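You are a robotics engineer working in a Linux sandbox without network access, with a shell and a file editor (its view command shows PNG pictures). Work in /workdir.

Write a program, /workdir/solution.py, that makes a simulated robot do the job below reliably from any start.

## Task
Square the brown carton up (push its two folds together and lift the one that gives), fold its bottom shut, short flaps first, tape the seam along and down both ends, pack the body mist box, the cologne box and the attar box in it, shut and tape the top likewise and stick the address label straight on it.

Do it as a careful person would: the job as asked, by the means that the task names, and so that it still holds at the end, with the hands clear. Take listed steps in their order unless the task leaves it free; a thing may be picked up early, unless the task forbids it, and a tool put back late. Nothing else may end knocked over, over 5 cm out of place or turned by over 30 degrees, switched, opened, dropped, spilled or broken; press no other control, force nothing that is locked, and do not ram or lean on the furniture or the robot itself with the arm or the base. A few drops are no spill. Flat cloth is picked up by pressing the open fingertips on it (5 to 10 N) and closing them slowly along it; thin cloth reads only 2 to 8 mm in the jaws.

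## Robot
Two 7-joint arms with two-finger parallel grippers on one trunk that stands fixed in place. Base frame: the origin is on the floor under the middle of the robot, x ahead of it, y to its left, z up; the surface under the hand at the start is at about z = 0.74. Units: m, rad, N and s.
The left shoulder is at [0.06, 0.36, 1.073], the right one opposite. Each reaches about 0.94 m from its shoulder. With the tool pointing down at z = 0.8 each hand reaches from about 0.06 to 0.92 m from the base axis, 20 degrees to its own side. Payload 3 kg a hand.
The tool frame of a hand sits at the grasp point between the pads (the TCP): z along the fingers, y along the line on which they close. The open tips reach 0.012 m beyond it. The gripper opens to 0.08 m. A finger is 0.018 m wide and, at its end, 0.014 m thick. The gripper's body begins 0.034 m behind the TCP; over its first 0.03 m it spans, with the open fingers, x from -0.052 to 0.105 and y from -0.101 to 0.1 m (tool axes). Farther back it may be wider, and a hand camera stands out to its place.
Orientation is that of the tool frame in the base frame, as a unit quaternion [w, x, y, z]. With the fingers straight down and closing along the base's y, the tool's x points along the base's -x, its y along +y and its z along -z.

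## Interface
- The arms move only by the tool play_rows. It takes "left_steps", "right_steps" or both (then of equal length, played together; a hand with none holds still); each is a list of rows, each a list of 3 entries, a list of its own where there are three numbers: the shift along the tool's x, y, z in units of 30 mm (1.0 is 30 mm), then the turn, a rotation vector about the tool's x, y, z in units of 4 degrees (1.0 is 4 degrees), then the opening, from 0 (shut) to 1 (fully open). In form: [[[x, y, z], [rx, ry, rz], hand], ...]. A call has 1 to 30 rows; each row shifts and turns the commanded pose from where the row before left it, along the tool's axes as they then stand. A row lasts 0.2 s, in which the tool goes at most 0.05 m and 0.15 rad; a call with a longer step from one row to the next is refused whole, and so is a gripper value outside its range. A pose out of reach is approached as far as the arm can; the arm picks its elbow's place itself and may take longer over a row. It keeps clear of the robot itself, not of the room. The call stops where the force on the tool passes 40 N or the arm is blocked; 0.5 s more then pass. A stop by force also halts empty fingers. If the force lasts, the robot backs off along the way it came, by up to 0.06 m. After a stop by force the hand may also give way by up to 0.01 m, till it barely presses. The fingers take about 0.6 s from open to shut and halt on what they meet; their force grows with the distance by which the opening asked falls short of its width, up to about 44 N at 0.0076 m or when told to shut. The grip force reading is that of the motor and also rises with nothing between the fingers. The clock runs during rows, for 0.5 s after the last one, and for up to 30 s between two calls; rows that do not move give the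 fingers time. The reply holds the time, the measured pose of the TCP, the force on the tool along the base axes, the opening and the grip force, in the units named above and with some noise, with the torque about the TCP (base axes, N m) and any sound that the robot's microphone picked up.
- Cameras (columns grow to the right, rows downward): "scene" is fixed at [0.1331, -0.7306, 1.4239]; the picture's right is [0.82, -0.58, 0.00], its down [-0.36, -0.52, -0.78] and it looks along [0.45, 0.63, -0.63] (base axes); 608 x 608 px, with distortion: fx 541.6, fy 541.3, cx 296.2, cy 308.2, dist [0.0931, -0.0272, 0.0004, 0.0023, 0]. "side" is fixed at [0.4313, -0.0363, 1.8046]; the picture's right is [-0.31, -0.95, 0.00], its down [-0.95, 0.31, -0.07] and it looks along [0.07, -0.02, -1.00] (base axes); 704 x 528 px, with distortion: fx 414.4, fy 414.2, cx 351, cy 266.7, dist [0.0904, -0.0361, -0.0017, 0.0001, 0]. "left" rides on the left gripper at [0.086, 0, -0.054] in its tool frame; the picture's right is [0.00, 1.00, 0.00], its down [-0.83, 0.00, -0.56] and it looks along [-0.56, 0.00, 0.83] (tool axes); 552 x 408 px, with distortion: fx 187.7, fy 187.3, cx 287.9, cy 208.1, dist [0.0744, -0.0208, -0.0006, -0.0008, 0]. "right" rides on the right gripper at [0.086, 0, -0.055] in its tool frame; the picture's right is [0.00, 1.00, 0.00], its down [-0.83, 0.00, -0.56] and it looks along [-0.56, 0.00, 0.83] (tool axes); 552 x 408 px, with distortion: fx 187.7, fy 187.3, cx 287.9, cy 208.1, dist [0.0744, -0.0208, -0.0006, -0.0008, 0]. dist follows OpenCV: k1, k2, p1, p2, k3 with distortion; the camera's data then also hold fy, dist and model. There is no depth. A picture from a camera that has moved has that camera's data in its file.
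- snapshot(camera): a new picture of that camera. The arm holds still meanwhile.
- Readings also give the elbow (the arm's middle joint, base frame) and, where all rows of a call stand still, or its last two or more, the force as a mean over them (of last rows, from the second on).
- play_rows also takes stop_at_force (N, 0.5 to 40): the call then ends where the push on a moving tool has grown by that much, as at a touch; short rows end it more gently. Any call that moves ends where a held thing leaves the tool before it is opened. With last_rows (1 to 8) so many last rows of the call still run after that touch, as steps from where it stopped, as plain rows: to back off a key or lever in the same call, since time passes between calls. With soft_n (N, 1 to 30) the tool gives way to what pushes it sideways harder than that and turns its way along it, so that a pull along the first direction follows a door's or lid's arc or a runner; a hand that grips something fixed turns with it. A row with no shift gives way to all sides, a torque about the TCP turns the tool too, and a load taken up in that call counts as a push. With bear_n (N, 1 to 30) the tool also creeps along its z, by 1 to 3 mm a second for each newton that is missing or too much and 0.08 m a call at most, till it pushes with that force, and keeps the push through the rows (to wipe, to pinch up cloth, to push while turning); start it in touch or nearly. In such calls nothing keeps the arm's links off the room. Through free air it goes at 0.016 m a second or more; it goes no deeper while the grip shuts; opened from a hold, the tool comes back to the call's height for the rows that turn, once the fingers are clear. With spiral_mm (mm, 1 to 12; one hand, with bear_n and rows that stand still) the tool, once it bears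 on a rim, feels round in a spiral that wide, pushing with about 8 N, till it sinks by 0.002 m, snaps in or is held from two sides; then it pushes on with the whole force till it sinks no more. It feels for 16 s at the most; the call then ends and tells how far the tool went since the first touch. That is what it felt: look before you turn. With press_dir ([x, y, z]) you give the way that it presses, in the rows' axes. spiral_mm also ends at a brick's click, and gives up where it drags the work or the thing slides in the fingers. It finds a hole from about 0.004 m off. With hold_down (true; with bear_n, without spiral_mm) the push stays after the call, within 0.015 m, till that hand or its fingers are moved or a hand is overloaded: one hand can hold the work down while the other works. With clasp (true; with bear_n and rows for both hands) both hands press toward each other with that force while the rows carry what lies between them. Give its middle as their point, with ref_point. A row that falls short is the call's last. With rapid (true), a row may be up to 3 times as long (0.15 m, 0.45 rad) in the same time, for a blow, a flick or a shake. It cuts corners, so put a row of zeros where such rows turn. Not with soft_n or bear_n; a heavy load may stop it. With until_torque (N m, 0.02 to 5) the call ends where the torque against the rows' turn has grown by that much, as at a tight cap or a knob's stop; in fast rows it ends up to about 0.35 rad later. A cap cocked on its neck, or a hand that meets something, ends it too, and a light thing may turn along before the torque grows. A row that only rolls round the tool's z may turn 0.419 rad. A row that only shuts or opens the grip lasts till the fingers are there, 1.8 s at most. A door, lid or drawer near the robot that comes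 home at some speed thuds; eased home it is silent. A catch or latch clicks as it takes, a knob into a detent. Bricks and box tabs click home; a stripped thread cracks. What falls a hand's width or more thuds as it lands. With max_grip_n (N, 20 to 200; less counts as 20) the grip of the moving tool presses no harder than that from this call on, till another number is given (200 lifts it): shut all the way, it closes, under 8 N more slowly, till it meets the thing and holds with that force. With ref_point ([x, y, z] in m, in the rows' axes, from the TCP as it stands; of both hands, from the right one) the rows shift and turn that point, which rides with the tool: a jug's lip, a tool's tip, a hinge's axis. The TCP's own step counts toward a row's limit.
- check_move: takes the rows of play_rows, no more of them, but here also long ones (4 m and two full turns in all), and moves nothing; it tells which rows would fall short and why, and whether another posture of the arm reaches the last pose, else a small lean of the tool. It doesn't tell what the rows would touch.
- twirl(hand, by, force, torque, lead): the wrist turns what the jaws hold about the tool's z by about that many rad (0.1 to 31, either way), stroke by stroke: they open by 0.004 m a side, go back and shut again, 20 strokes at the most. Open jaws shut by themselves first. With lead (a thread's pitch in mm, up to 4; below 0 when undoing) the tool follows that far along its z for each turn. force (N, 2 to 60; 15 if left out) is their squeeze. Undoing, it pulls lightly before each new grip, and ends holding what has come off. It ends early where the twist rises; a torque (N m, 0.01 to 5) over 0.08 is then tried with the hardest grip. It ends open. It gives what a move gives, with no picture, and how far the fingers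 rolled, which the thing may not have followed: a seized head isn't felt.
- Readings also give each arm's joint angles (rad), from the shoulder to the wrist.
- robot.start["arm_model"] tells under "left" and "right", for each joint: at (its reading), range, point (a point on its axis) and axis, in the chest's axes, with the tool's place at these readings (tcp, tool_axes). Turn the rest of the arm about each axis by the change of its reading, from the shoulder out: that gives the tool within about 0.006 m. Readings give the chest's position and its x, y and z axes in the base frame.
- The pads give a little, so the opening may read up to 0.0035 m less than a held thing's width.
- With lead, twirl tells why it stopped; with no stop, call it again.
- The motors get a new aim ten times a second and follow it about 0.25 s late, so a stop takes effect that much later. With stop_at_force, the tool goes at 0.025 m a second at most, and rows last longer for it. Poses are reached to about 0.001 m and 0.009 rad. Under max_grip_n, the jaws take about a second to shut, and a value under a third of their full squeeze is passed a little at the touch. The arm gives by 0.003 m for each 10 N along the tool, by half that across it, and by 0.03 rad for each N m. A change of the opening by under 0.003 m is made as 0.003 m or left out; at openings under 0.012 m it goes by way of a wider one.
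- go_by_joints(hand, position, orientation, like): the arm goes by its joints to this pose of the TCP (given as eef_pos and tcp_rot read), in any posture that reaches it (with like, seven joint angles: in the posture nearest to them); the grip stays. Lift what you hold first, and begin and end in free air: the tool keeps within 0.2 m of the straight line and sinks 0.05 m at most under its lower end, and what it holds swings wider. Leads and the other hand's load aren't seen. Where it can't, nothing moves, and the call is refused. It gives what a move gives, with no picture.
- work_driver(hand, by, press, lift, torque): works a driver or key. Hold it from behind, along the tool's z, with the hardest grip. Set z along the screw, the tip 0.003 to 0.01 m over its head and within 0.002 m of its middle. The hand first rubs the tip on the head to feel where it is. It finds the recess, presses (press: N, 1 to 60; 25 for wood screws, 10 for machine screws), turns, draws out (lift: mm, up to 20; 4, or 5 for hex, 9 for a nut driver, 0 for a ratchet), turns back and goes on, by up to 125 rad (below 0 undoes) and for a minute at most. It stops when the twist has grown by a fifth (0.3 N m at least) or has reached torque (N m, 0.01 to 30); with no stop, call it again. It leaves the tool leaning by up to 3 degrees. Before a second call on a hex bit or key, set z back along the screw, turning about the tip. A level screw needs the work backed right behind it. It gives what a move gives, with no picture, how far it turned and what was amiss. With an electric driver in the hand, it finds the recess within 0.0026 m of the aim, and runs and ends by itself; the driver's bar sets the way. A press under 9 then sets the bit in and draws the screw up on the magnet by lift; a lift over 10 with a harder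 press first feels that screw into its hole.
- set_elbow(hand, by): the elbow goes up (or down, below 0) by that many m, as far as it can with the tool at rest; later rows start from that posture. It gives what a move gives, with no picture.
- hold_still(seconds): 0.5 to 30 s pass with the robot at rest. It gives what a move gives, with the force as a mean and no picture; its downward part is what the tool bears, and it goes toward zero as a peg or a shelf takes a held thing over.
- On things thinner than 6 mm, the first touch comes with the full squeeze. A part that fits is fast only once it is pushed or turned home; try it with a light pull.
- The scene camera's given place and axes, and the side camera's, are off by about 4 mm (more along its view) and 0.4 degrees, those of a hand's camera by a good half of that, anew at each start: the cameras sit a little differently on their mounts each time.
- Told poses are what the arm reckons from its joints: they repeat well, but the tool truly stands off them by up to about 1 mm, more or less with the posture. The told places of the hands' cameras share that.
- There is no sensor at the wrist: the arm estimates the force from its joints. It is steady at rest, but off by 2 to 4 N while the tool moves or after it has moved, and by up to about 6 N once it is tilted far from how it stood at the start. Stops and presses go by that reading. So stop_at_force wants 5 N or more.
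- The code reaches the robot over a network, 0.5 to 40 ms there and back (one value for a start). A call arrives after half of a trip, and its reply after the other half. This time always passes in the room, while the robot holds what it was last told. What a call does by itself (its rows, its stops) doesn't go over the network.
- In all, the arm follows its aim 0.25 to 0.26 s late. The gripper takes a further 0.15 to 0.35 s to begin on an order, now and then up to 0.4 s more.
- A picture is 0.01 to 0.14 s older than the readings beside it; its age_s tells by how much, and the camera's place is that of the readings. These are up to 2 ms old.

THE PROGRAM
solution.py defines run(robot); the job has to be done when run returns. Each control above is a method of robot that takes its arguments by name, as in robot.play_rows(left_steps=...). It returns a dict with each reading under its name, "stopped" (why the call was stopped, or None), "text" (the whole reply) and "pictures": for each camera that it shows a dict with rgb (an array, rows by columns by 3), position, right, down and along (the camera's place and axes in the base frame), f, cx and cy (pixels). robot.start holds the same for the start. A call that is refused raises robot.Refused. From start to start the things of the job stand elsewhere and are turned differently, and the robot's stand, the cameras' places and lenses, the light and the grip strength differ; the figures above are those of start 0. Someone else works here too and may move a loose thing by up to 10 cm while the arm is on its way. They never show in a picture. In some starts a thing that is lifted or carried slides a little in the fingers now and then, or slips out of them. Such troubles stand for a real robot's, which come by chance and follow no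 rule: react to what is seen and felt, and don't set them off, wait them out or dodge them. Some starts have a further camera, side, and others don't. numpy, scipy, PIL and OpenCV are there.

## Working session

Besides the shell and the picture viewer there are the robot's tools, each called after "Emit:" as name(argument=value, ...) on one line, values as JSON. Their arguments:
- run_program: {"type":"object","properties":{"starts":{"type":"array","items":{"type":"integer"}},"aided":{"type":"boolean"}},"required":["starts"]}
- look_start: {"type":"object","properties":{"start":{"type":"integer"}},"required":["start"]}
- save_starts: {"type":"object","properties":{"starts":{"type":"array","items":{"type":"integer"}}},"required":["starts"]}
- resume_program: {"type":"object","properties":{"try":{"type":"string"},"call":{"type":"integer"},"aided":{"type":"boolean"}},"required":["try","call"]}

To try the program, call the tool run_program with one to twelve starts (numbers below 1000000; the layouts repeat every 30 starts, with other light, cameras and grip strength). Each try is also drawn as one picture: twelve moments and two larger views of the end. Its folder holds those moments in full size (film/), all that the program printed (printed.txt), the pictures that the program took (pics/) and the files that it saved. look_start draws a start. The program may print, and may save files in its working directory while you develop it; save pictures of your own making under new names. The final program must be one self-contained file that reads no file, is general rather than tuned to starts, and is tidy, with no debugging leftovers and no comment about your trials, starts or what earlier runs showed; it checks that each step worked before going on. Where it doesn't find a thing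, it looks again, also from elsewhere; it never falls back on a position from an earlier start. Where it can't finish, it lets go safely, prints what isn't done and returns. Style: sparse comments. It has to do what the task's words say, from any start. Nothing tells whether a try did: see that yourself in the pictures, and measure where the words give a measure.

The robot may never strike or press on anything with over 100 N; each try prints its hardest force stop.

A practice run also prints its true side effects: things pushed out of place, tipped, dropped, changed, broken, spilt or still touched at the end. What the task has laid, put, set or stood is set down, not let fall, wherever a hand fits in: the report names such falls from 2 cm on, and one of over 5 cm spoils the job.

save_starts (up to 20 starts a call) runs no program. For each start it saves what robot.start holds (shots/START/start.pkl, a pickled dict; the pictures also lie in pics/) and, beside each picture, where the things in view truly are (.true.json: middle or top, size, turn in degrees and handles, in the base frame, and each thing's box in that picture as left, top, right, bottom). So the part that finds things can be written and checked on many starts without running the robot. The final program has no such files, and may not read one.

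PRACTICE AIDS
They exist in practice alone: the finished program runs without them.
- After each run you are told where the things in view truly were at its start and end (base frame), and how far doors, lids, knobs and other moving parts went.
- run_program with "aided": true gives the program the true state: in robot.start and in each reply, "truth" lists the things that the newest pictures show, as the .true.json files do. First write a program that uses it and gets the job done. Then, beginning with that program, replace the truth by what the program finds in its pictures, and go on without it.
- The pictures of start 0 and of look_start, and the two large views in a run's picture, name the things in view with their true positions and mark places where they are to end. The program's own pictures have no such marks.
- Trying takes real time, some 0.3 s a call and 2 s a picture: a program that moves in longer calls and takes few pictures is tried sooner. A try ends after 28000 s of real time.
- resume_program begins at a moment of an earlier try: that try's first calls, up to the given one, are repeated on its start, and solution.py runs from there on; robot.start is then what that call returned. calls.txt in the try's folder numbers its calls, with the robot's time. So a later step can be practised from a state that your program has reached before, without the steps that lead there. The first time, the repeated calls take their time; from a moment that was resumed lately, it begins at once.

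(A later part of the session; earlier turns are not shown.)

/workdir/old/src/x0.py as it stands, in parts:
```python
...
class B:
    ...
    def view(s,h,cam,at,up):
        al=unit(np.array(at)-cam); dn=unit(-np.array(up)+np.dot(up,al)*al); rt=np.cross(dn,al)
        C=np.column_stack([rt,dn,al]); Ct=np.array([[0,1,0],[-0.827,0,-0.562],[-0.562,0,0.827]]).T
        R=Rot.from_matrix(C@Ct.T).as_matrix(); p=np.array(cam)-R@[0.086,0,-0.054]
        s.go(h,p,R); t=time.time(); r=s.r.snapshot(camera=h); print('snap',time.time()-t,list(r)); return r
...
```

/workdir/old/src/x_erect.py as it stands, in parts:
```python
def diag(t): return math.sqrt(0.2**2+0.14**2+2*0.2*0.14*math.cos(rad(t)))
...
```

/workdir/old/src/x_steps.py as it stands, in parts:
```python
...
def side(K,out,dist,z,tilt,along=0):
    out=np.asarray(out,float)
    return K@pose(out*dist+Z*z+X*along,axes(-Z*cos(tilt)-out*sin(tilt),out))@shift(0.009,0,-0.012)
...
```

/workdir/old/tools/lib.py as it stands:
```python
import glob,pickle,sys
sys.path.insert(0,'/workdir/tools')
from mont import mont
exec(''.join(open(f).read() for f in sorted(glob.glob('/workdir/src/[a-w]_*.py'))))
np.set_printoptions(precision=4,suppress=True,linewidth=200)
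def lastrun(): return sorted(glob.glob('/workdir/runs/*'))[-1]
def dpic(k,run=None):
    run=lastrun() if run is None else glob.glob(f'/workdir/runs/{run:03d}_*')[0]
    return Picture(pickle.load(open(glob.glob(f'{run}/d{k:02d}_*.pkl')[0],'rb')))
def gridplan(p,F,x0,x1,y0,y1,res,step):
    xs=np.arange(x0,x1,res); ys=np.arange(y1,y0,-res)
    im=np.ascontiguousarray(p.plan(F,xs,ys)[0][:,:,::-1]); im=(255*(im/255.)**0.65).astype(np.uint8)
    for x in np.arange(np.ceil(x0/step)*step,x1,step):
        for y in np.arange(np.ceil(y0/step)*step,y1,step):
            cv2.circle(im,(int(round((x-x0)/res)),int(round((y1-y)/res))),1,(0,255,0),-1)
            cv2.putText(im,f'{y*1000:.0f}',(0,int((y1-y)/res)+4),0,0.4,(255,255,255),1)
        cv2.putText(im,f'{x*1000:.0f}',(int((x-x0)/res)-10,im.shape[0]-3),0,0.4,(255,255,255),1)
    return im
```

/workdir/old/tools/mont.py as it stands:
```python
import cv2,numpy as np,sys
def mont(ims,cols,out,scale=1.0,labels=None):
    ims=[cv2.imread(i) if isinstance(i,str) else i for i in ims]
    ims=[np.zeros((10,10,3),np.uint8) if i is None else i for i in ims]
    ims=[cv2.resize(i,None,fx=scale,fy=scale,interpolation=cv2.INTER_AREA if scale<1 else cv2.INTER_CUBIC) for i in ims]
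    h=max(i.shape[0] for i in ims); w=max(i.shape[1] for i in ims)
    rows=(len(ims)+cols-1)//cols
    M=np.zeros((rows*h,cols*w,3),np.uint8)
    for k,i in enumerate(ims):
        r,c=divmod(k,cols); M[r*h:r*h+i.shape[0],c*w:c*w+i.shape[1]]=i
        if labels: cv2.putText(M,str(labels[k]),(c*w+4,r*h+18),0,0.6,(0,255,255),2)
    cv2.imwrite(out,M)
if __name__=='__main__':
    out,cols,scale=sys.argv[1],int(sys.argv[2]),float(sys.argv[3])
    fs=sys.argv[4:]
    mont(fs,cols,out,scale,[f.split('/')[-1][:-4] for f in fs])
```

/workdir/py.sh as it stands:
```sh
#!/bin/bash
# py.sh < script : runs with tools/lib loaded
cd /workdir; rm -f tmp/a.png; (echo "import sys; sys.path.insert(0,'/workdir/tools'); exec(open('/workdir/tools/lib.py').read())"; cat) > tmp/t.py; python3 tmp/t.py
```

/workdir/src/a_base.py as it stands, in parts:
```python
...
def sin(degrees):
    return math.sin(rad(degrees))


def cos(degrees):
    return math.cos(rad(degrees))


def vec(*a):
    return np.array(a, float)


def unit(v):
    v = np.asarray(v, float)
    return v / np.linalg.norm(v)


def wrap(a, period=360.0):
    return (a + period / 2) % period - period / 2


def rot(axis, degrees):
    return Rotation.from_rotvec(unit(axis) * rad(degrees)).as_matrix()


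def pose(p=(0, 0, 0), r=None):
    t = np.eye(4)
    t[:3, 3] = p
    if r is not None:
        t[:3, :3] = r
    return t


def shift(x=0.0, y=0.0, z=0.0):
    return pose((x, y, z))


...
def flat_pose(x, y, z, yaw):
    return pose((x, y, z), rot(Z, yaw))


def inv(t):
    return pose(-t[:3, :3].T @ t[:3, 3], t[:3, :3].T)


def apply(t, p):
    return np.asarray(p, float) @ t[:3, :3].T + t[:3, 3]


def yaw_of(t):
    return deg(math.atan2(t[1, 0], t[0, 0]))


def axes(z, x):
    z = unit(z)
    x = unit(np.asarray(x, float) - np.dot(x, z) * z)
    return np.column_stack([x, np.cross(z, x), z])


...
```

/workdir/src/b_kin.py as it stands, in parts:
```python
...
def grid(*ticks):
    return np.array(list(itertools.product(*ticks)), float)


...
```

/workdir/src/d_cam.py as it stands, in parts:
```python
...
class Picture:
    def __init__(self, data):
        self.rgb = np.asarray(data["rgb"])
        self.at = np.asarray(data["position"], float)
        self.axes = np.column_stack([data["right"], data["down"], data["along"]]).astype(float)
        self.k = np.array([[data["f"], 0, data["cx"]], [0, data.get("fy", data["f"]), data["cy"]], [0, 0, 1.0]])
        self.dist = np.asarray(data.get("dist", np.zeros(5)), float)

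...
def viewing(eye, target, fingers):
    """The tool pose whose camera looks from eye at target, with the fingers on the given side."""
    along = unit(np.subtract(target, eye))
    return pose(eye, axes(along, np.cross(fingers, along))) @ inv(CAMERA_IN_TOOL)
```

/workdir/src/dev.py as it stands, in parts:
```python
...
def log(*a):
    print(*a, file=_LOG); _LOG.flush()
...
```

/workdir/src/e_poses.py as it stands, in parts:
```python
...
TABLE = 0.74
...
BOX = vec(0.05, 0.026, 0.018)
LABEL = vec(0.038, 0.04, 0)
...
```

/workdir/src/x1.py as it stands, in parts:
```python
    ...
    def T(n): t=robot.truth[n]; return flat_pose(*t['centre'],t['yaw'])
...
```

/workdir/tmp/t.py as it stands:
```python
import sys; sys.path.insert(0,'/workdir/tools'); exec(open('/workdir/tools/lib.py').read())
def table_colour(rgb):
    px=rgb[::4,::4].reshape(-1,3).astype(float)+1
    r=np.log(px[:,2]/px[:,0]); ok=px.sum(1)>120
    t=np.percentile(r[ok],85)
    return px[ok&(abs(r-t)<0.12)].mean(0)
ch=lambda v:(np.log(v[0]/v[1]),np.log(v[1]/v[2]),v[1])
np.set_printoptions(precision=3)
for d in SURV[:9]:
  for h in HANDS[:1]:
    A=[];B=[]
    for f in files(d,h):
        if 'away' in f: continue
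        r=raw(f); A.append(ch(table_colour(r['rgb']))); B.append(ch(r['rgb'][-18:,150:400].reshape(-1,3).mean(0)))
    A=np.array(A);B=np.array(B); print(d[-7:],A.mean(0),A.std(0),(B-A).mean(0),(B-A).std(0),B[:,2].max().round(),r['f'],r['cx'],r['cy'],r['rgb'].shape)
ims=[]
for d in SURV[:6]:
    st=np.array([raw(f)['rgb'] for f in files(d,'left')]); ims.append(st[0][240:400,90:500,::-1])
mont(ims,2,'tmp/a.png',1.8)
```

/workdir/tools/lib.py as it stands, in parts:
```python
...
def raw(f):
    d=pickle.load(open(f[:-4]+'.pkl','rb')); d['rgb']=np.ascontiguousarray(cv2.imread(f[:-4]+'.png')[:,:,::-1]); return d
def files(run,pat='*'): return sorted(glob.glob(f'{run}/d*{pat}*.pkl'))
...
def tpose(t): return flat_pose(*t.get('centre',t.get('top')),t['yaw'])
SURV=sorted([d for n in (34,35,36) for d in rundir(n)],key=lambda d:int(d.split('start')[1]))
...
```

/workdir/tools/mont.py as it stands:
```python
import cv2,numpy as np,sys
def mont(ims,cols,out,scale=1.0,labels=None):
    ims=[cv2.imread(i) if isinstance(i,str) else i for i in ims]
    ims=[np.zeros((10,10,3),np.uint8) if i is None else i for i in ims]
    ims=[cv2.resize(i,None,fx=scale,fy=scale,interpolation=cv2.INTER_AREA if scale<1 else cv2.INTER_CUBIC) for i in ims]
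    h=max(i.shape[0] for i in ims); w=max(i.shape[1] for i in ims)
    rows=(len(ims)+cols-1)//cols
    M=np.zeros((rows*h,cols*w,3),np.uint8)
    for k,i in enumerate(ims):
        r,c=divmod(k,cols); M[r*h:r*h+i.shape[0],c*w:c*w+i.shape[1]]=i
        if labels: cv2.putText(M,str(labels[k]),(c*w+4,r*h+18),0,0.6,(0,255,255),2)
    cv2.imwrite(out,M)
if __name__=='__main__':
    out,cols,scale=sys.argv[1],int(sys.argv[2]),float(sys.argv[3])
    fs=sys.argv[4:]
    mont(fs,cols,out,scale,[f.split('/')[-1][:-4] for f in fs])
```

View /workdir/tmp/a.png

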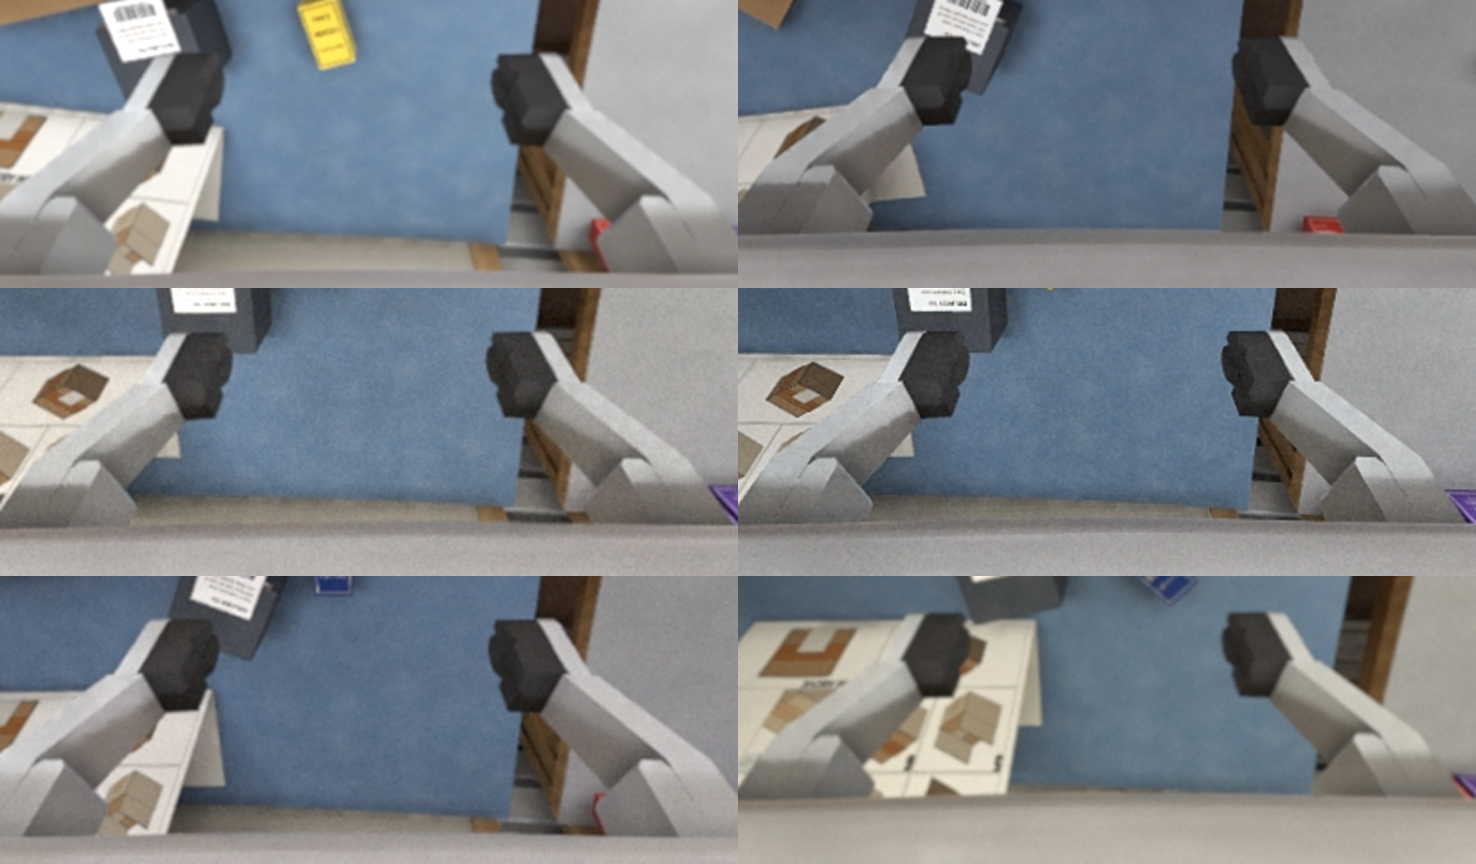

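```bash
cd /workdir && git mv -k src/d_cam.py src/f_cam.py 2>/dev/null; mv src/d_cam.py src/f_cam.py 2>/dev/null; cat > src/f_cam.py <<'E'


# ---------------------------------------------------------------- pictures

CAMERA_IN_TOOL = pose((0.086, 0, -0.054), axes((-0.562, 0, 0.827), Y))
TABLE_TINT = vec(-0.19, -0.18)
CELL = 0.005
XS, YS = np.arange(0.1, 1.15, CELL), np.arange(-0.95, 0.65, CELL)


class Picture:
    """A hand camera's picture, sorted into the colours of the things."""

    def __init__(self, data, tool, opening):
        self.at = np.asarray(data["position"], float)
        self.axes = np.column_stack([data["right"], data["down"], data["along"]]).astype(float)
        self.focal, self.centre = vec(data["f"], data.get("fy", data["f"])), vec(data["cx"], data["cy"])
        self.dist = np.asarray(data.get("dist", np.zeros(5)), float)
        self.clear = np.ones(data["rgb"].shape[:2], np.float32)
        tip = opening / 2
        finger = np.vstack([grid([-0.013, 0.013], [tip - 0.004, tip + 0.02], [0.017]), grid([-0.016, 0.016], [tip, tip + 0.035], [-0.036])])
        for part in finger, finger * (1, -1, 1), grid([-0.02, 0.02], np.linspace(-0.1, 0.1, 9), [-0.031, -0.06]):
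            cv2.fillConvexPoly(self.clear, cv2.convexHull(np.int32(self.project(apply(tool, part)))), 0)
        self.masks = {name: cv2.GaussianBlur(np.float32(m), (0, 0), 0.8) for name, m in colours(data["rgb"]).items()}

    def depth(self, points):
        return (points - self.at) @ self.axes[:, 2]

    def project(self, points):
        q = (np.asarray(points, float) - self.at) @ self.axes
        x, y = np.moveaxis(q[..., :2] / np.maximum(q[..., 2:], 1e-3), -1, 0)
        r2 = np.minimum(x * x + y * y, ((self.centre / self.focal) ** 2).sum())
        k1, k2, p1, p2, k3 = self.dist
        gain = 1 + r2 * (k1 + r2 * (k2 + r2 * k3)) + 2 * np.clip(p1 * y + p2 * x, -0.1, 0.1)
        return np.stack([x * gain + p2 * r2, y * gain + p1 * r2], -1) * self.focal + self.centre

    def shows(self, colour, points):
        """For each point, how much it has the colour and whether it is in view."""
        pixels = self.project(points)
        clear = pick(self.clear, pixels)
        return pick(self.masks[colour], pixels) * clear, clear


def pick(image, pixels):
    return ndimage.map_coordinates(image, [pixels[..., 1], pixels[..., 0]], order=1)


def colours(rgb):
    """The cast is taken from the gripper's grey body at the picture's foot, then more exactly from the table."""
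    logs = np.log(cv2.GaussianBlur(np.float32(rgb), (0, 0), 0.8) + 2)
    tint = logs[..., :2] - logs[..., 1:]
    tint -= np.median(tint[-8:, tint.shape[1] // 3:-tint.shape[1] // 3], (0, 1))
    light = logs[..., 1] - math.log(120)
    for radius in 0.12, 0.07, 0.05:
        table = np.linalg.norm(tint - TABLE_TINT, axis=2) < radius
        if table.mean() > 0.02:
            tint -= np.median(tint[table], 0) - TABLE_TINT
            light -= np.median(light[table])
    hue, strength = np.degrees(np.arctan2(tint[..., 1], tint[..., 0])), np.linalg.norm(tint, axis=2)
    from_table = np.linalg.norm(tint - TABLE_TINT, axis=2)

    def like(low, high, least):
        return (low < hue) & (hue < high) & (strength > least)

    return {"table": from_table < 0.085, "card": like(42, 73, 0.24), "tape": like(48, 73, 0.6), "red": like(-8, 25, 0.5),
            "crimson": like(-35, 28, 0.22), "yellow": like(74, 110, 0.25), "navy": like(-150, -85, 0.12) & (from_table > 0.11) & (tint[..., 1] < -0.13),
            "white": (strength < 0.13) & (light > 0.3), "black": (strength < 0.16) & (light < 0)}


def viewing(eye, target, fingers):
    """The tool pose whose camera looks from eye at target, with the fingers on the given side."""
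    along = unit(np.subtract(target, eye))
    return pose(eye, axes(along, np.cross(fingers, along))) @ inv(CAMERA_IN_TOOL)


def share(pictures, colour, points):
    """For each point, the share of the pictures that show the colour there."""
    has, clear = np.sum([p.shows(colour, points) for p in pictures], 0)
    return has / np.maximum(clear, 1)


def plan_view(pictures, colour, height):
    return share(pictures, colour, np.stack(np.broadcast_arrays(XS[:, None], YS, TABLE + height), -1))


def spot(pictures, patches, yaws, allowed):
    """Searches the table for patches of (colour, weight, height, points). Returns x, y, yaw and the score."""
    views = {key: plan_view(pictures, *key) for key in {(colour, height) for colour, _, height, _ in patches}}
    cells = math.ceil(max(np.linalg.norm(p[3], axis=1).max() for p in patches) / CELL)
    bins = (np.arange(-cells, cells + 2) - 0.5) * CELL
    best = -9, 0, 0, 0
    for yaw in yaws:
        score = np.where(allowed, 0, -9.0)
        for colour, weight, height, points in patches:
            kernel = np.histogram2d(*(rot(Z, yaw)[:2, :2] @ points.T), bins)[0] * weight / len(points)
            score += cv2.filter2D(views[colour, height], -1, kernel, borderType=cv2.BORDER_CONSTANT)
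        i, j = np.unravel_index(score.argmax(), score.shape)
        best = max(best, (score[i, j], XS[i], YS[j], yaw))
    return vec(*best[1:]), best[0]


def rims(faces):
    along = np.linspace(0.04, 0.96, 14)[:, None]
    return faces[:, :, None] * (1 - along) + np.roll(faces, -1, 1)[:, :, None] * along


def outline_errors(picture, colour, faces, variants, reach):
    """Along the outline of some quadrangles: how far out the colour ends, whether it does, and how variants move it."""
    pixels = picture.project(rims(faces))
    tangents = np.gradient(pixels, axis=2)
    normals = tangents[..., ::-1] * (1, -1) / (np.linalg.norm(tangents, axis=-1, keepdims=True) + 1e-9)
    normals *= np.sign(((pixels - pixels.mean((1, 2), keepdims=True)) * normals).sum((2, 3), keepdims=True))
    around = picture.clear.copy()
    for face, corners in zip(pixels, picture.project(faces)):
        cv2.fillPoly(around, [np.int32(np.concatenate([corners[:, None], face], 1).reshape(-1, 2).round())], 0)
    use = (pick(around, pixels + 2 * normals) > 0.7) & (pick(around, pixels + 4 * normals) > 0.9)
    use &= (pick(picture.clear, pixels - 4 * normals) > 0.9) & (np.linalg.norm(tangents, axis=-1) > 0.4)
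    steps = np.arange(-reach - 3, reach + 3.1, 0.5)
    profile = pick(picture.masks[colour], pixels[use][:, None] + normals[use][:, None] * steps[:, None])
    fall = -ndimage.gaussian_filter1d(profile, 2.5, order=1, mode="nearest")
    at = (fall * (1 - 0.5 * np.abs(steps) / reach))[:, 5:-5].argmax(1) + 5
    before, peak, after = (fall[np.arange(len(at)), at + k] for k in (-1, 0, 1))
    errors = steps[at] + np.clip(0.25 * (after - before) / np.maximum(2 * peak - before - after, 1e-6), -0.5, 0.5)
    found = (peak > 0.06) & (pick(picture.clear, pixels[use] + normals[use] * (errors[:, None] + 2)) > 0.9)
    moves = [((picture.project(rims(v)) - pixels) * normals).sum(-1)[use] for v in variants]
    return np.column_stack([errors, found, *moves])


def fit(pictures, colour, shape, guess, spread):
    """Fits the outline of shape(*values) to a colour. Returns the values and the share of the outline that fits."""
    guess, spread = np.asarray(guess, float), np.asarray(spread, float)
    change, quality = np.zeros(len(guess) + 1), 0.0
    for reach in 18, 10, 5, 3:
        values = guess + change[:-1] * spread
        faces, variants = shape(*values), [shape(*(values + d)) for d in np.diag(spread / 20)]
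        rows = [outline_errors(p, colour, faces, variants, reach) for p in pictures if p.depth(faces).min() > 0.02]
        if sum(map(len, rows)) < 30:
            return guess, 0.0
        rows = np.vstack(rows)
        slopes = np.column_stack([rows[:, 2:] * 20, np.full(len(rows), 0.5)])
        wanted, left = rows[:, 0] + slopes @ change, rows[:, 0]
        for width in reach * np.geomspace(0.8, 0.25, 5):
            weighted = slopes.T * rows[:, 1] / (1 + (left / width) ** 2) ** 2
            change = np.linalg.solve(weighted @ slopes + 8 * width ** 2 * np.eye(len(change)), weighted @ wanted)
            left = wanted - slopes @ change
        quality = np.mean(rows[:, 1] * (np.abs(left) < 1.6))
    return guess + change[:-1] * spread, quality
E
cat > src/g_looks.py <<'E'


# ---------------------------------------------------------------- how the things look

def patch(x0, x1, y0, y1):
    return grid(np.arange(x0 + 0.001, x1, 0.003), np.arange(y0 + 0.001, y1, 0.003))


def frame_patch(half, width):
    points = patch(-half[0] - width, half[0] + width, -half[1] - width, half[1] + width)
    return points[(np.abs(points) > half[:2]).any(1)]


def ring_patch(centre, inner, outer):
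    points = patch(-outer, outer, -outer, outer)
    radius = np.linalg.norm(points, axis=1)
    return points[(inner <= radius) & (radius < outer)] + centre[:2]


def plain_patches(colour, half, height):
    return [(colour, 1, height, patch(-half[0], half[0], -half[1], half[1])), (colour, -1, height, frame_patch(half, 0.015))]


def rectangle(half, z):
    return vec((-1, -1, 0), (1, -1, 0), (1, 1, 0), (-1, 1, 0)) * half + Z * z


def sleeve(foot, top):
    return np.stack([foot, np.roll(foot, -1, 0), np.roll(top, -1, 0), top], 1)


def cuboid(half, low, high):
    return np.vstack([sleeve(rectangle(half, low), rectangle(half, high)), [rectangle(half, high)]])


def disc(centre, radius):
    rim = vec(*((cos(a), sin(a), 0) for a in range(0, 360, 18))) * radius + centre
    return np.stack([rim[:9], rim[1:10], rim[18:9:-1], rim[:10:-1]], 1)


def lying(faces):
    return lambda x, y, yaw: apply(flat_pose(x, y, TABLE, yaw), faces)


FLAT = vec(0.171, 0.121, 0)
HUB = vec(0.0365, 0.0075, 0.056)
BOXES = {"body mist box": "crimson", "cologne box": "yellow", "attar box": "navy"}
# name: patches for the search, the yaws searched, the colour and faces for the fit
LOOKS = {
    "flat carton": (plain_patches("card", FLAT, 0.008), range(-180, 0, 5), "card", cuboid(FLAT, 0.003, 0.009)),
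    "tape gun": ([("red", 0.4, 0.035, patch(-0.153, -0.025, -0.028, -0.007)), ("red", 0.3, HUB[2], ring_patch(HUB, 0, 0.036)),
                  ("card", 0.3, HUB[2], ring_patch(HUB, 0.039, 0.055))], range(-180, 180, 5), "red",
                 np.vstack([cuboid(vec(0.064, 0.01, 0), 0.016, 0.042) + (-0.089, -0.0175, 0), disc(HUB, 0.0372)])),
    "label": ([("white", 0.5, 0.075, patch(-0.038, 0.038, -0.04, 0.04)),
               ("black", 0.5, 0.075, np.vstack([patch(-0.06, 0.06, 0.043, 0.1), patch(-0.06, -0.042, -0.01, 0.043),
                                                patch(0.042, 0.06, -0.01, 0.043)]))],
              range(-270, 90, 6), "white", rectangle(LABEL, 0.075)[None]),
    **{name: (plain_patches(colour, BOX, 0.03), range(-90, 90, 9), colour, cuboid(BOX, 0, 0.036)) for name, colour in BOXES.items()}}
E
cat >> tools/lib.py <<'E'
def recs(d):
    f=open(d+'/rec.pkl','rb'); out=[]
    try:
        while 1: out.append(pickle.load(f))
    except EOFError: return out
def picture(f):
    r=raw(f); h=f[:-4].split('_')[-1]
    if 'tool' not in r:
        d=os.path.dirname(f); t=float(open(d+'/calls.txt').read().split('\n')[r['call']-1].split()[1]); s=[x[2] for x in recs(d) if x[2]['clock']<=t+0.11][-1]
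        r['tool']=pose(s[h+'_eef_pos'],Rotation.from_quat(np.roll(s[h+'_tcp_rot'],-1)).as_matrix()); r['opening']=s[h+'_grip_width']
    p=Picture(r,r['tool'],r['opening']); p.rgb=r['rgb']; p.truth=r['truth']; p.tool=r['tool']; p.fresh=r['fresh']; return p
def classes(p):
    im=np.zeros(p.rgb.shape,np.uint8)
    for k,c in dict(table=(90,60,30),card=(60,130,190),tape=(0,255,0),crimson=(160,0,255),red=(0,0,255),yellow=(0,255,255),navy=(255,60,60),white=(255,255,255),black=(110,110,110)).items(): im[p.masks[k]>0.5]=c
    im[p.clear<0.5]//=3; return im
def drawn(p,faces,im=None):
    im=np.ascontiguousarray(p.rgb[:,:,::-1]) if im is None else im
    for q in p.project(rims(faces)).reshape(-1,2): cv2.circle(im,tuple(np.int32(q.round()).tolist()),0,(0,255,0),-1)
    return im
E
./py.sh <<'E'
ims=[]
for d,k in ((SURV[5],'001'),(SURV[7],'002'),(SURV[12],'010'),(SURV[13],'008'),(SURV[3],'011'),(SURV[6],'007')):
    p=picture(files(d,k)[0]); ims+=[p.rgb[:,:,::-1],classes(p)]
mont(ims,4,'tmp/a.png',0.75)
E
```

```text
(no output)
```

View /workdir/tmp/a.png

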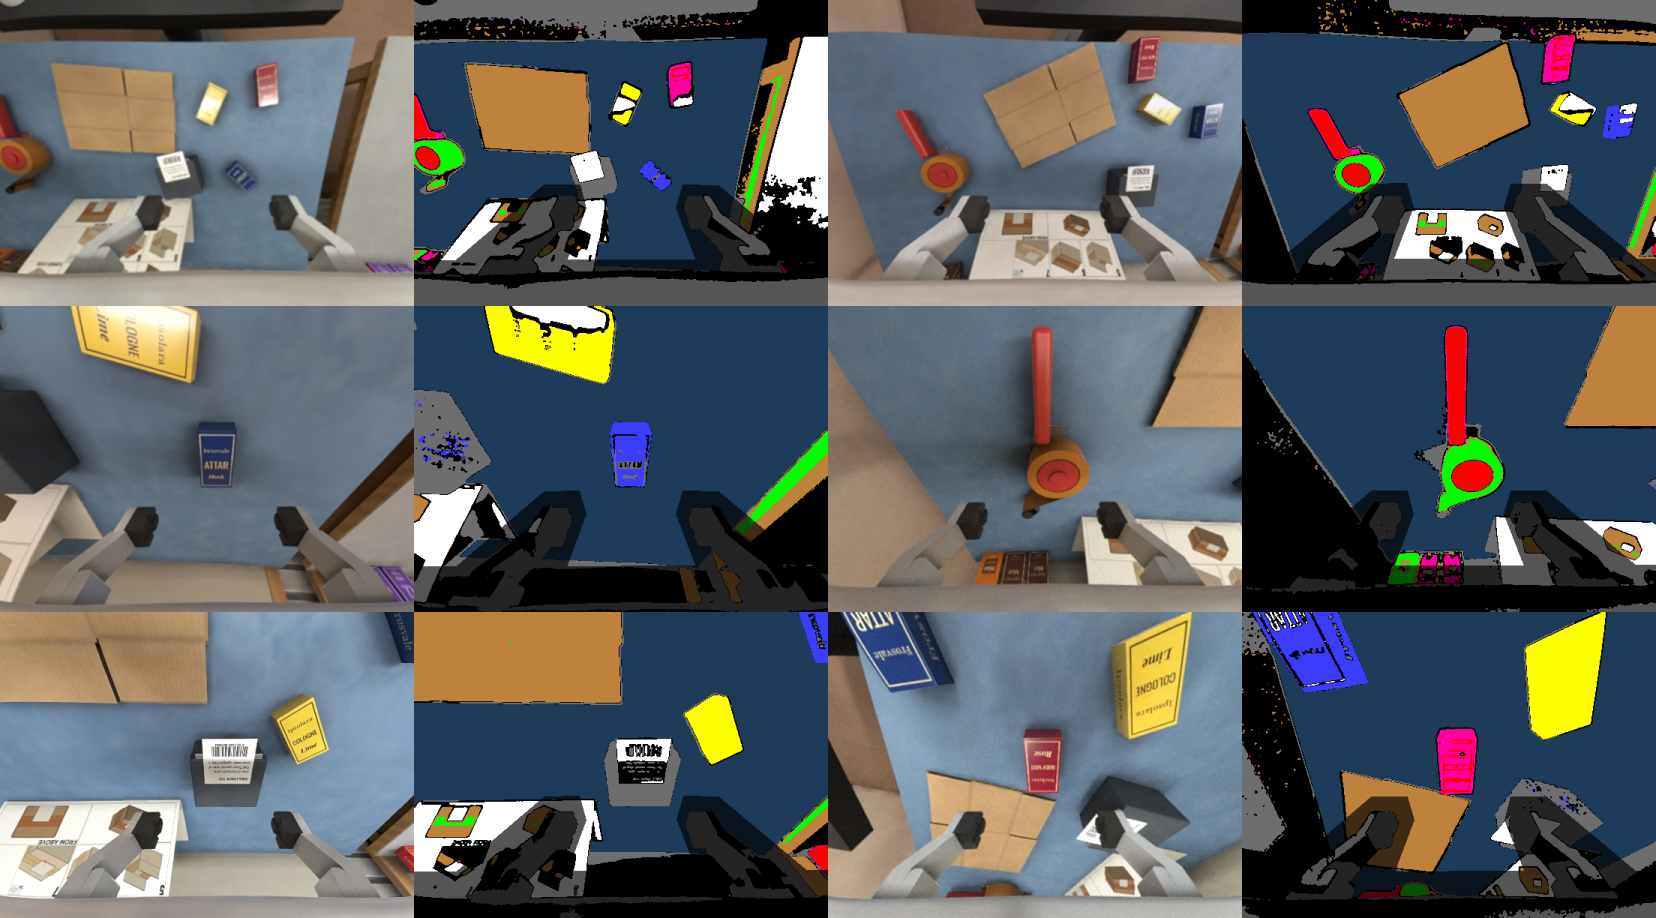

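```bash
cd /workdir && python3 - <<'E'
s=open('src/f_cam.py').read()
a=s.index('    return {"table": from_table'); b=s.index('def viewing')
s=s[:a]+'''    def filled(mask):
        return cv2.morphologyEx(np.uint8(mask), cv2.MORPH_CLOSE, np.ones((5, 5)))

    return {"table": from_table < 0.085, "card": like(42, 73, 0.24), "tape": like(48, 73, 0.6),
            "red": like(-8, 25, 0.5), "crimson": like(-35, 28, 0.22), "yellow": like(74, 110, 0.2),
            "navy": filled(like(-150, -85, 0.18) & (from_table > 0.11)),
            "white": filled((strength < 0.13) & (light > 0)), "black": (strength < 0.16) & (light < -0.05)}


'''+s[b:]
open('src/f_cam.py','w').write(s)
E
./py.sh <<'E'
def tr(T,n):
    k={'flat carton':'brown carton','tape gun':'red tape gun','label':'address label'}.get(n,n)
    if k not in T: return None
    F=tpose(T[k])
    if n=='flat carton': F=F@shift(0.07)
    return vec(F[0,3],F[1,3],yaw_of(F)+(90 if 'box' in n else 0))
def err(v,t,n): e=v-t; return vec(e[0]*1000,e[1]*1000,wrap(e[2],180 if 'box' in n else 360))
E={n:[] for n in LOOKS}; E2={n:[] for n in LOOKS}
for d in SURV:
    ps=[picture(f) for f in files(d,'survey')]; T=raw(files(d)[-1])['truth']
    for n,(patches,yaws,colour,faces) in LOOKS.items():
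        t=tr(T,n)
        if t is None: continue
        t0=time.time(); v,sc=spot(ps,patches,yaws,np.ones((len(XS),len(YS)),bool)); t1=time.time()
        w,q=fit(ps,colour,lying(faces),v,(0.01,0.01,8)); t2=time.time()
        if np.abs(err(w,t,n)).max()>8: print(d[-7:],n,v,round(sc,2),err(w,t,n),q)
        else: E[n].append([*err(v,t,n),sc,*err(w,t,n),q,t1-t0,t2-t1])
        k={'flat carton':'00[56]','tape gun':'008','label':'011','body mist box':'007','cologne box':'009','attar box':'010'}[n]
        if files(d,k):
            w,q=fit([picture(f) for f in files(d,k)],colour,lying(faces),t+(0.004,-0.004,3),(0.01,0.01,8)); e=err(w,t,n); e[:2]=rot(Z,-t[2])[:2,:2]@e[:2]; E2[n].append([*e,q])
np.set_printoptions(precision=2)
for n in LOOKS:
    A=np.array(E[n]); print(n,'\n mean',A.mean(0),'\n std',A.std(0),'min',A.min(0)[[3,7]]); A=np.array(E2[n]); print(' close',A.mean(0),A.std(0),np.abs(A).max(0)[:3],A[:,3].min().round(2))
E
```

```text
_start0 body mist box [ 0.37 -0.52  9.  ] 0.51 [ -39.2806 -597.2812  -44.6349] 0.3236514522821577
_start1 body mist box [ 0.52  -0.625 -9.   ] 0.66 [ 144.7509 -602.0878   88.4971] 0.3270440251572327
_start1 cologne box [  0.48   -0.005 -90.   ] 0.51 [-24.0619 -16.4148  88.5102] 0.30818619582664525
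_start1 attar box [ 0.33  0.17 72.  ] 0.45 [-29.5084  -2.0746 -84.4471] 0.12433862433862433
_start2 body mist box [ 0.35  -0.595  9.   ] 0.59 [  75.7024 -642.0802   46.1062] 0.25112107623318386
_start3 attar box [ 0.43   0.205 72.   ] 0.48 [ 3.8847 -7.9352 15.2117] 0.337890625
_start4 body mist box [ 0.55  -0.615 27.   ] 0.66 [ 156.6021 -785.8258  -14.6584] 0.3363914373088685
_start6 body mist box [ 0.485 -0.685  9.   ] 0.69 [ -75.9751 -622.8779   81.2111] 0.2974683544303797
_start7 flat carton [  0.4  -0.3 -65. ] 0.9 [-0.8363 -8.5845  0.418 ] 0.6254071661237784
_start7 body mist box [ 0.48 -0.67 18.  ] 0.67 [ 207.903  -612.5797   11.3861] 0.38125
_start8 body mist box [ 0.485 -0.535  0.   ] 0.56 [  97.3811 -623.5339   -8.774 ] 0.30701754385964913
_start9 label [0.745 0.555 0.   ] 0.54 [-43. 631.  78.] 0.0
_start9 body mist box [ 0.565 -0.68  27.   ] 0.68 [  33.5976 -687.3361  -47.6469] 0.28213166144200624
start10 body mist box [ 0.46 -0.58 -9.  ] 0.62 [  50.9538 -568.3186   -7.5363] 0.3046153846153846
start11 body mist box [ 0.44 -0.54 18.  ] 0.55 [  88.3021 -632.4321   44.4295] 0.2476780185758514
start11 cologne box [  0.5     0.055 -90.   ] 0.5 [-20.5032 -22.576  -86.8288] 0.3153310104529617
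start11 attar box [  0.36   0.2  -72.  ] 0.48 [-11.6282 -34.941  -89.6685] 0.23636363636363636
start12 flat carton [  0.35  -0.2  -90.  ] 0.88 [-3.5869 -9.9915 -0.1986] 0.7447447447447447
start13 body mist box [ 0.515 -0.535  0.   ] 0.6 [ 138.0853 -631.4655   61.2725] 0.39325842696629215
start13 attar box [ 0.435  0.2   72.   ] 0.45 [  7.2999 -31.7279 -84.8772] 0.25430210325047803
start16 body mist box [ 0.515 -0.64   9.   ] 0.68 [  97.9403 -823.5058   63.3324] 0.30434782608695654
start16 cologne box [ 0.585  0.05  72.   ] 0.51 [ 7.7243 -6.4506 25.5178] 0.33495934959349594
start17 body mist box [ 0.34 -0.61 27.  ] 0.55 [-158.867  -627.3876   59.6225] 0.3023255813953488
start18 body mist box [ 0.385 -0.505  0.   ] 0.54 [  17.8261 -627.4017   55.087 ] 0.3248175182481752
start19 body mist box [ 0.43 -0.57 27.  ] 0.55 [  48.5454 -737.6793   38.952 ] 0.25878594249201275
start20 flat carton [  0.405  -0.26  -90.   ] 0.89 [-1.5849 -9.7443  0.1095] 0.6848484848484848
start20 body mist box [ 0.435 -0.675 18.   ] 0.66 [  51.5858 -673.1915  -68.2572] 0.33865814696485624
start20 cologne box [ 0.58   0.015 81.   ] 0.52 [ 24.4611 -27.967   86.9964] 0.358161648177496
start26 label [   0.73    0.52 -180.  ] 0.51 [-127.  594. -100.] 0.0
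start26 body mist box [ 0.87 -0.57 72.  ] 0.54 [ 262.3421 -621.3335   38.5055] 0.19008264462809918
flat carton 
 mean [-1.19 -1.97  0.53  0.9  -1.35 -0.43  0.21  0.6   0.48  0.04] 
 std [1.11 2.69 1.5  0.03 1.36 2.91 0.7  0.07 0.09 0.01] min [0.85 0.49]
 close [ 3.41 -1.55  1.15  0.6 ] [2.43 1.37 0.54 0.07] [8.14 3.79 2.15] 0.51
tape gun 
 mean [-1.3   2.05  0.95  0.92 -0.65  0.61  1.83  0.91  1.78  0.05] 
 std [1.9  2.2  0.97 0.03 1.27 2.17 0.39 0.04 0.3  0.01] min [0.86 0.79]
 close [-0.51  0.35  0.66  0.65] [1.41 1.36 0.45 0.13] [2.99 3.18 1.54] 0.42
label 
 mean [ 0.15 -1.75 -0.6   0.92 -0.75 -1.24 -0.25  0.72  0.72  0.03] 
 std [1.85 3.08 1.39 0.01 1.53 2.84 0.53 0.12 0.12 0.  ] min [0.89 0.54]
 close [ 1.57 -0.41  0.64  0.85] [1.04 1.08 0.6  0.18] [4.19 1.77 1.75] 0.5
body mist box 
 mean [-1.4  -1.6   0.    0.67 -1.6  -2.91  0.58  0.57  0.27  0.03] 
 std [2.24 2.58 2.1  0.04 1.8  1.01 2.02 0.11 0.03 0.  ] min [0.62 0.4 ]
 close [-0.38 -0.85  0.08  0.8 ] [2.64 2.19 0.78 0.23] [5.   6.42 3.  ] 0.0
cologne box 
 mean [-0.33 -0.5   1.11  0.58 -1.08 -1.2   0.08  0.74  0.28  0.04] 
 std [3.   5.39 4.19 0.09 1.33 2.84 1.69 0.13 0.06 0.01] min [0.39 0.55]
 close [-0.26  0.03  0.15  0.89] [1.96 2.2  0.45 0.09] [3.66 6.52 1.27] 0.66
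attar box 
 mean [-0.89 -2.22  1.44  0.56 -1.09 -2.61  0.62  0.61  0.28  0.04] 
 std [3.4  4.91 3.39 0.09 1.51 1.97 1.59 0.1  0.06 0.01] min [0.37 0.48]
 close [-0.84 -0.7   0.41  0.78] [2.2  2.34 1.38 0.22] [3.56 6.82 5.53] 0.0
```

```bash
cd /workdir && python3 - <<'E'
s=open('src/f_cam.py').read()
a=s.index('def fit(')
s=s[:a]+'''def fit(sightings, guess, spread):
    """Fits outlines, each given as (picture, colour, shape(*values)). Returns the values and the share that fits."""
    guess, spread = np.asarray(guess, float), np.asarray(spread, float)
    change, quality = np.zeros(len(guess) + 1), 0.0
    for reach in 18, 10, 5, 3:
        values = guess + change[:-1] * spread
        rows = [outline_errors(picture, colour, shape(*values), [shape(*(values + d)) for d in np.diag(spread / 20)], reach)
                for picture, colour, shape in sightings if picture.depth(shape(*values)).min() > 0.02]
        if sum(map(len, rows)) < 30:
            return guess, 0.0
        rows = np.vstack(rows)
        slopes = np.column_stack([rows[:, 2:] * 20, np.full(len(rows), 0.5)])
        wanted, left = rows[:, 0] + slopes @ change, rows[:, 0]
        for width in reach * np.geomspace(0.8, 0.3, 5):
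            weighted = slopes.T * rows[:, 1] / (1 + (left / width) ** 2) ** 2
            change = np.linalg.solve(weighted @ slopes + 2 * np.eye(len(change)), weighted @ wanted)
            left = wanted - slopes @ change
        quality = np.mean(rows[:, 1] * (np.abs(left) < 1.6))
    return guess + change[:-1] * spread, quality
'''
open('src/f_cam.py','w').write(s)
E
cat >> tools/lib.py <<'E'
def tr(T,n):
    k={'flat carton':'brown carton','tape gun':'red tape gun','label':'address label'}.get(n,n)
    if k not in T: return None
    F=tpose(T[k])
    if n=='flat carton': F=F@shift(0.07)
    return vec(F[0,3],F[1,3],yaw_of(F)+(90 if 'box' in n else 0))
def err(v,t,n): e=v-t; return vec(e[0]*1000,e[1]*1000,wrap(e[2],180 if 'box' in n else 360))
E
./py.sh <<'E'
np.set_printoptions(precision=2)
def camerr(p,v):
    C=pose(p.at,p.axes); return C@inv(pose(v[:3],Rotation.from_rotvec(np.radians(v[3:6])).as_matrix()))@inv(C)
res={}
for d in SURV[:12]:
  T=raw(files(d)[-1])['truth']
  for h in HANDS:
    ps=[picture(f) for f in files(d,h) if 'away' not in f]
    S=[(p,LOOKS[n][2],lambda *v,p=p,F=lying(LOOKS[n][3])(*tr(T,n)): apply(camerr(p,v),F)) for p in ps for n in LOOKS if tr(T,n) is not None and n!='flat carton']
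    v,q=fit(S,np.zeros(6),[0.004]*3+[0.5]*3); print(d[-7:],h,v[:3]*1000,v[3:],round(q,2)); res[d,h]=v
pickle.dump(res,open('tmp/camerr.pkl','wb'))
ims=[]
for d in SURV[:2]:
  T=raw(files(d)[-1])['truth']
  for h in HANDS:
    p=picture(files(d,'flat_'+h)[0]); F=apply(camerr(p,res[d,h]),lying(LOOKS['flat carton'][3])(*tr(T,'flat carton'))); c=p.project(F.mean((0,1))).astype(int)
    ims.append(drawn(p,F)[c[1]-100:c[1]+90,c[0]-115:c[0]+115])
mont(ims[:2],2,'tmp/a.png',3.3)
E
```

```text
_start0 left [ 0.5  -3.31  1.66] [-0.27  0.1  -0.17] 0.73
_start0 right [-1.35  0.07  2.72] [-0.15 -0.16  0.12] 0.76
_start1 left [-1.53  2.38  0.25] [ 0.18 -0.03 -0.09] 0.7
_start1 right [ 1.71 -0.02  0.7 ] [ 0.1  -0.52 -0.42] 0.74
_start2 left [-0.98 -2.98 -2.65] [-0.16  0.35  0.2 ] 0.76
_start2 right [-0.58  1.84  2.13] [-0.1   0.06 -0.02] 0.72
_start3 left [ 0.84 -1.51 -3.66] [-0.09  0.19  0.04] 0.75
_start3 right [-1.44 -0.12 -3.06] [-0.18  0.21  0.24] 0.78
_start4 left [1.35 0.32 2.97] [-0.31  0.03  0.02] 0.8
_start4 right [-0.87 -1.14 -7.43] [-0.31  0.   -0.24] 0.79
_start5 left [ 1.29 -0.6  -4.36] [-0.04 -0.08  0.08] 0.71
_start5 right [ 0.11 -0.17 -0.14] [ 0.03 -0.03  0.16] 0.8
_start6 left [ 2.87 -0.34  0.59] [0.08 0.23 0.2 ] 0.84
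_start6 right [-1.26  2.4  -3.16] [-0.01  0.06 -0.13] 0.79
_start7 left [5.33 0.95 1.66] [-0.11  0.34 -0.07] 0.72
_start7 right [-1.06  1.77 -2.65] [-0.2  -0.16  0.25] 0.7
_start8 left [ 2.13  0.72 -1.43] [ 0.06 -0.08 -0.09] 0.82
_start8 right [ 1.5   0.54 -2.77] [-0.15 -0.08 -0.15] 0.77
_start9 left [-0.27  1.34  1.52] [ 0.06 -0.11  0.16] 0.84
_start9 right [ 0.3   2.   -3.14] [-0.04 -0.07  0.14] 0.77
start10 left [ 0.37 -1.66 -6.38] [-0.29  0.05 -0.01] 0.85
start10 right [-1.55  1.01  2.14] [ 0.   -0.04  0.31] 0.77
start11 left [ 1.57  0.4  -5.97] [ 0.29 -0.03 -0.36] 0.78
start11 right [ 0.02 -0.35  0.51] [ 0.24 -0.03  0.1 ] 0.76
```

View /workdir/tmp/a.png

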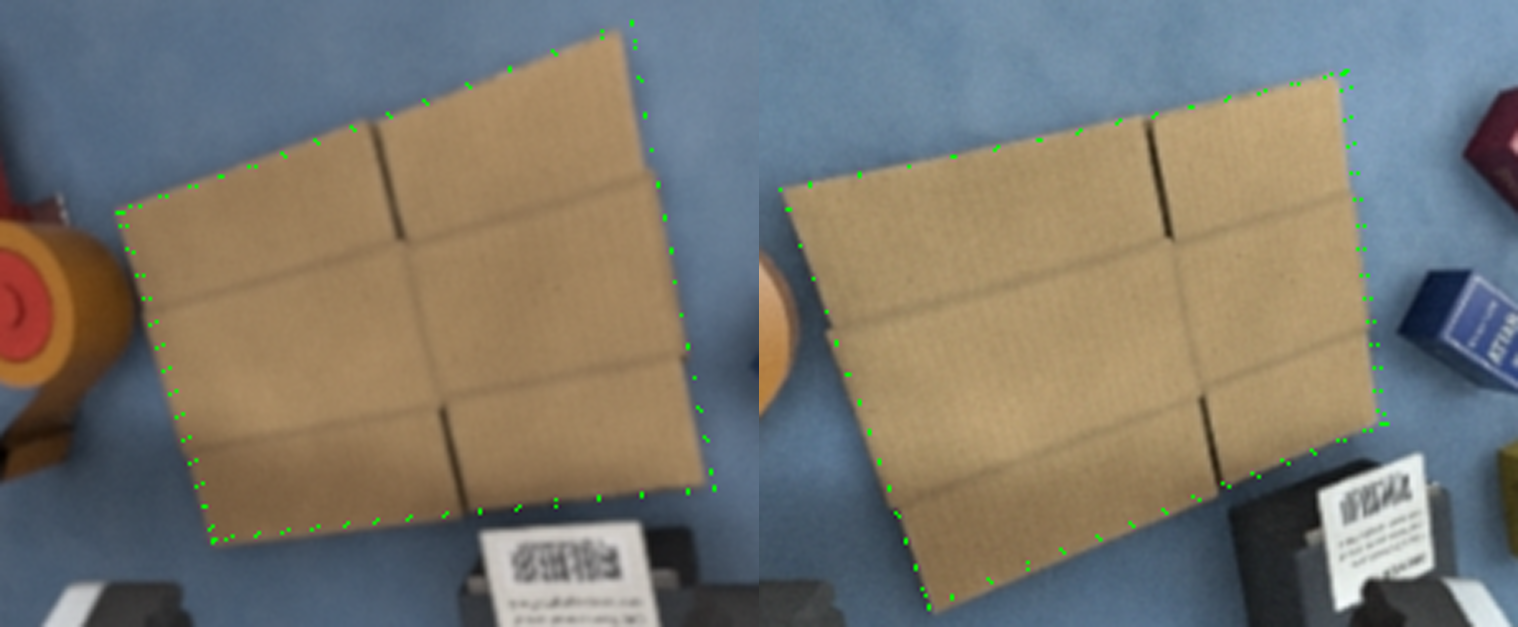

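```bash
cd /workdir && cat >> tools/lib.py <<'E'
def camerr(p,v):
    C=pose(p.at,p.axes); return C@inv(pose(v[:3],Rotation.from_rotvec(np.radians(v[3:6])).as_matrix()))@inv(C)
E
./py.sh <<'E'
np.set_printoptions(precision=2)
res=pickle.load(open('tmp/camerr.pkl','rb'))
data=[];ims=[]
for (d,h),v in res.items():
    ps=[picture(f) for f in files(d,h)[:3]]; p=ps[0]
    lightest=np.max([q.rgb[...,2]/np.median(q.rgb[...,2][q.masks['table']>0.5]) for q in ps],0)
    dark=cv2.morphologyEx(np.uint8(lightest<0.62),cv2.MORPH_OPEN,np.ones((5,5)))
    n,lab,st,cen=cv2.connectedComponentsWithStats(dark)
    ks=[lab[tuple(p.project(apply(p.tool,(0.003,s*0.045,0))).astype(int)[::-1])] for s in(1,-1)]
    data.append((p,v,cen[ks],st[ks,4])); ims.append(cv2.cvtColor(dark[240:350,170:410]*255,cv2.COLOR_GRAY2BGR))
def resid(P): return np.concatenate([(p.project(apply(camerr(p,v)@p.tool,[P*(1,s,1) for s in (1,-1)]))-c).ravel() for p,v,c,_ in data])
r=optimize.least_squares(lambda a:resid(vec(a[0],0.0452,a[1])),[0,0],loss='soft_l1'); P=vec(r.x[0],0.0452,r.x[1]); print(P*1000)
E=[]
for p,v,c,ar in data:
    w=optimize.least_squares(lambda w:(p.project(apply(camerr(p,np.r_[w[:3],0,0,w[3]])@p.tool,[P*(1,s,1) for s in (1,-1)]))-c).ravel(),np.zeros(4),x_scale=[.001]*3+[.1]).x
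    pt=p.at+p.axes[:,2]*0.25; E.append([*((apply(camerr(p,np.r_[w[:3],0,0,w[3]]),pt)-apply(camerr(p,v),pt))@p.axes*1000),w[3]-v[5],*((pt-apply(camerr(p,v),pt))@p.axes*1000),v[5],*ar])
E=np.array(E); print(E.std(0),np.abs(E).max(0),E.min(0)[-2:]); mont(ims,6,'tmp/a.png',0.8)
def flat(a,b,c,e,w,z0,z1):
    f=lambda x0,x1,hy:vec(*[(x,y,z0+(z1-z0)*(x+0.17)/0.34) for x,y in((x0,-hy),(x1,-hy),(x1,hy),(x0,hy))])
    top=np.array([f(a,b,0.05),f(c,e,w)]); return np.vstack([top,top*(1,1,0)])
S=[]
for (d,h),v in res.items():
    T=raw(files(d)[-1])['truth']
    for f in files(d,h)[:3]:
        p=picture(f); S.append((p,'card',lambda *a,M=camerr(p,v)@flat_pose(*tr(T,'flat carton')[:2],TABLE,tr(T,'flat carton')[2]):apply(M,flat(*a))))
v,q=fit(S,[-.17,.173,-.167,.17,.121,.008,.012],[.003]*7); print(v*1000,q)
E
```

```text
[-1.08 45.2   1.9 ]
[  1.11   1.06   1.4    0.67   1.9    1.39   2.99   0.19 195.17 130.22] [   2.44    2.16    2.84    3.13    6.79    2.65    7.46    0.42 2130.   1648.  ] [1202. 1214.]
[-169.08  171.61 -165.73  168.22  119.91    2.54    7.26] 0.941761845527536
```

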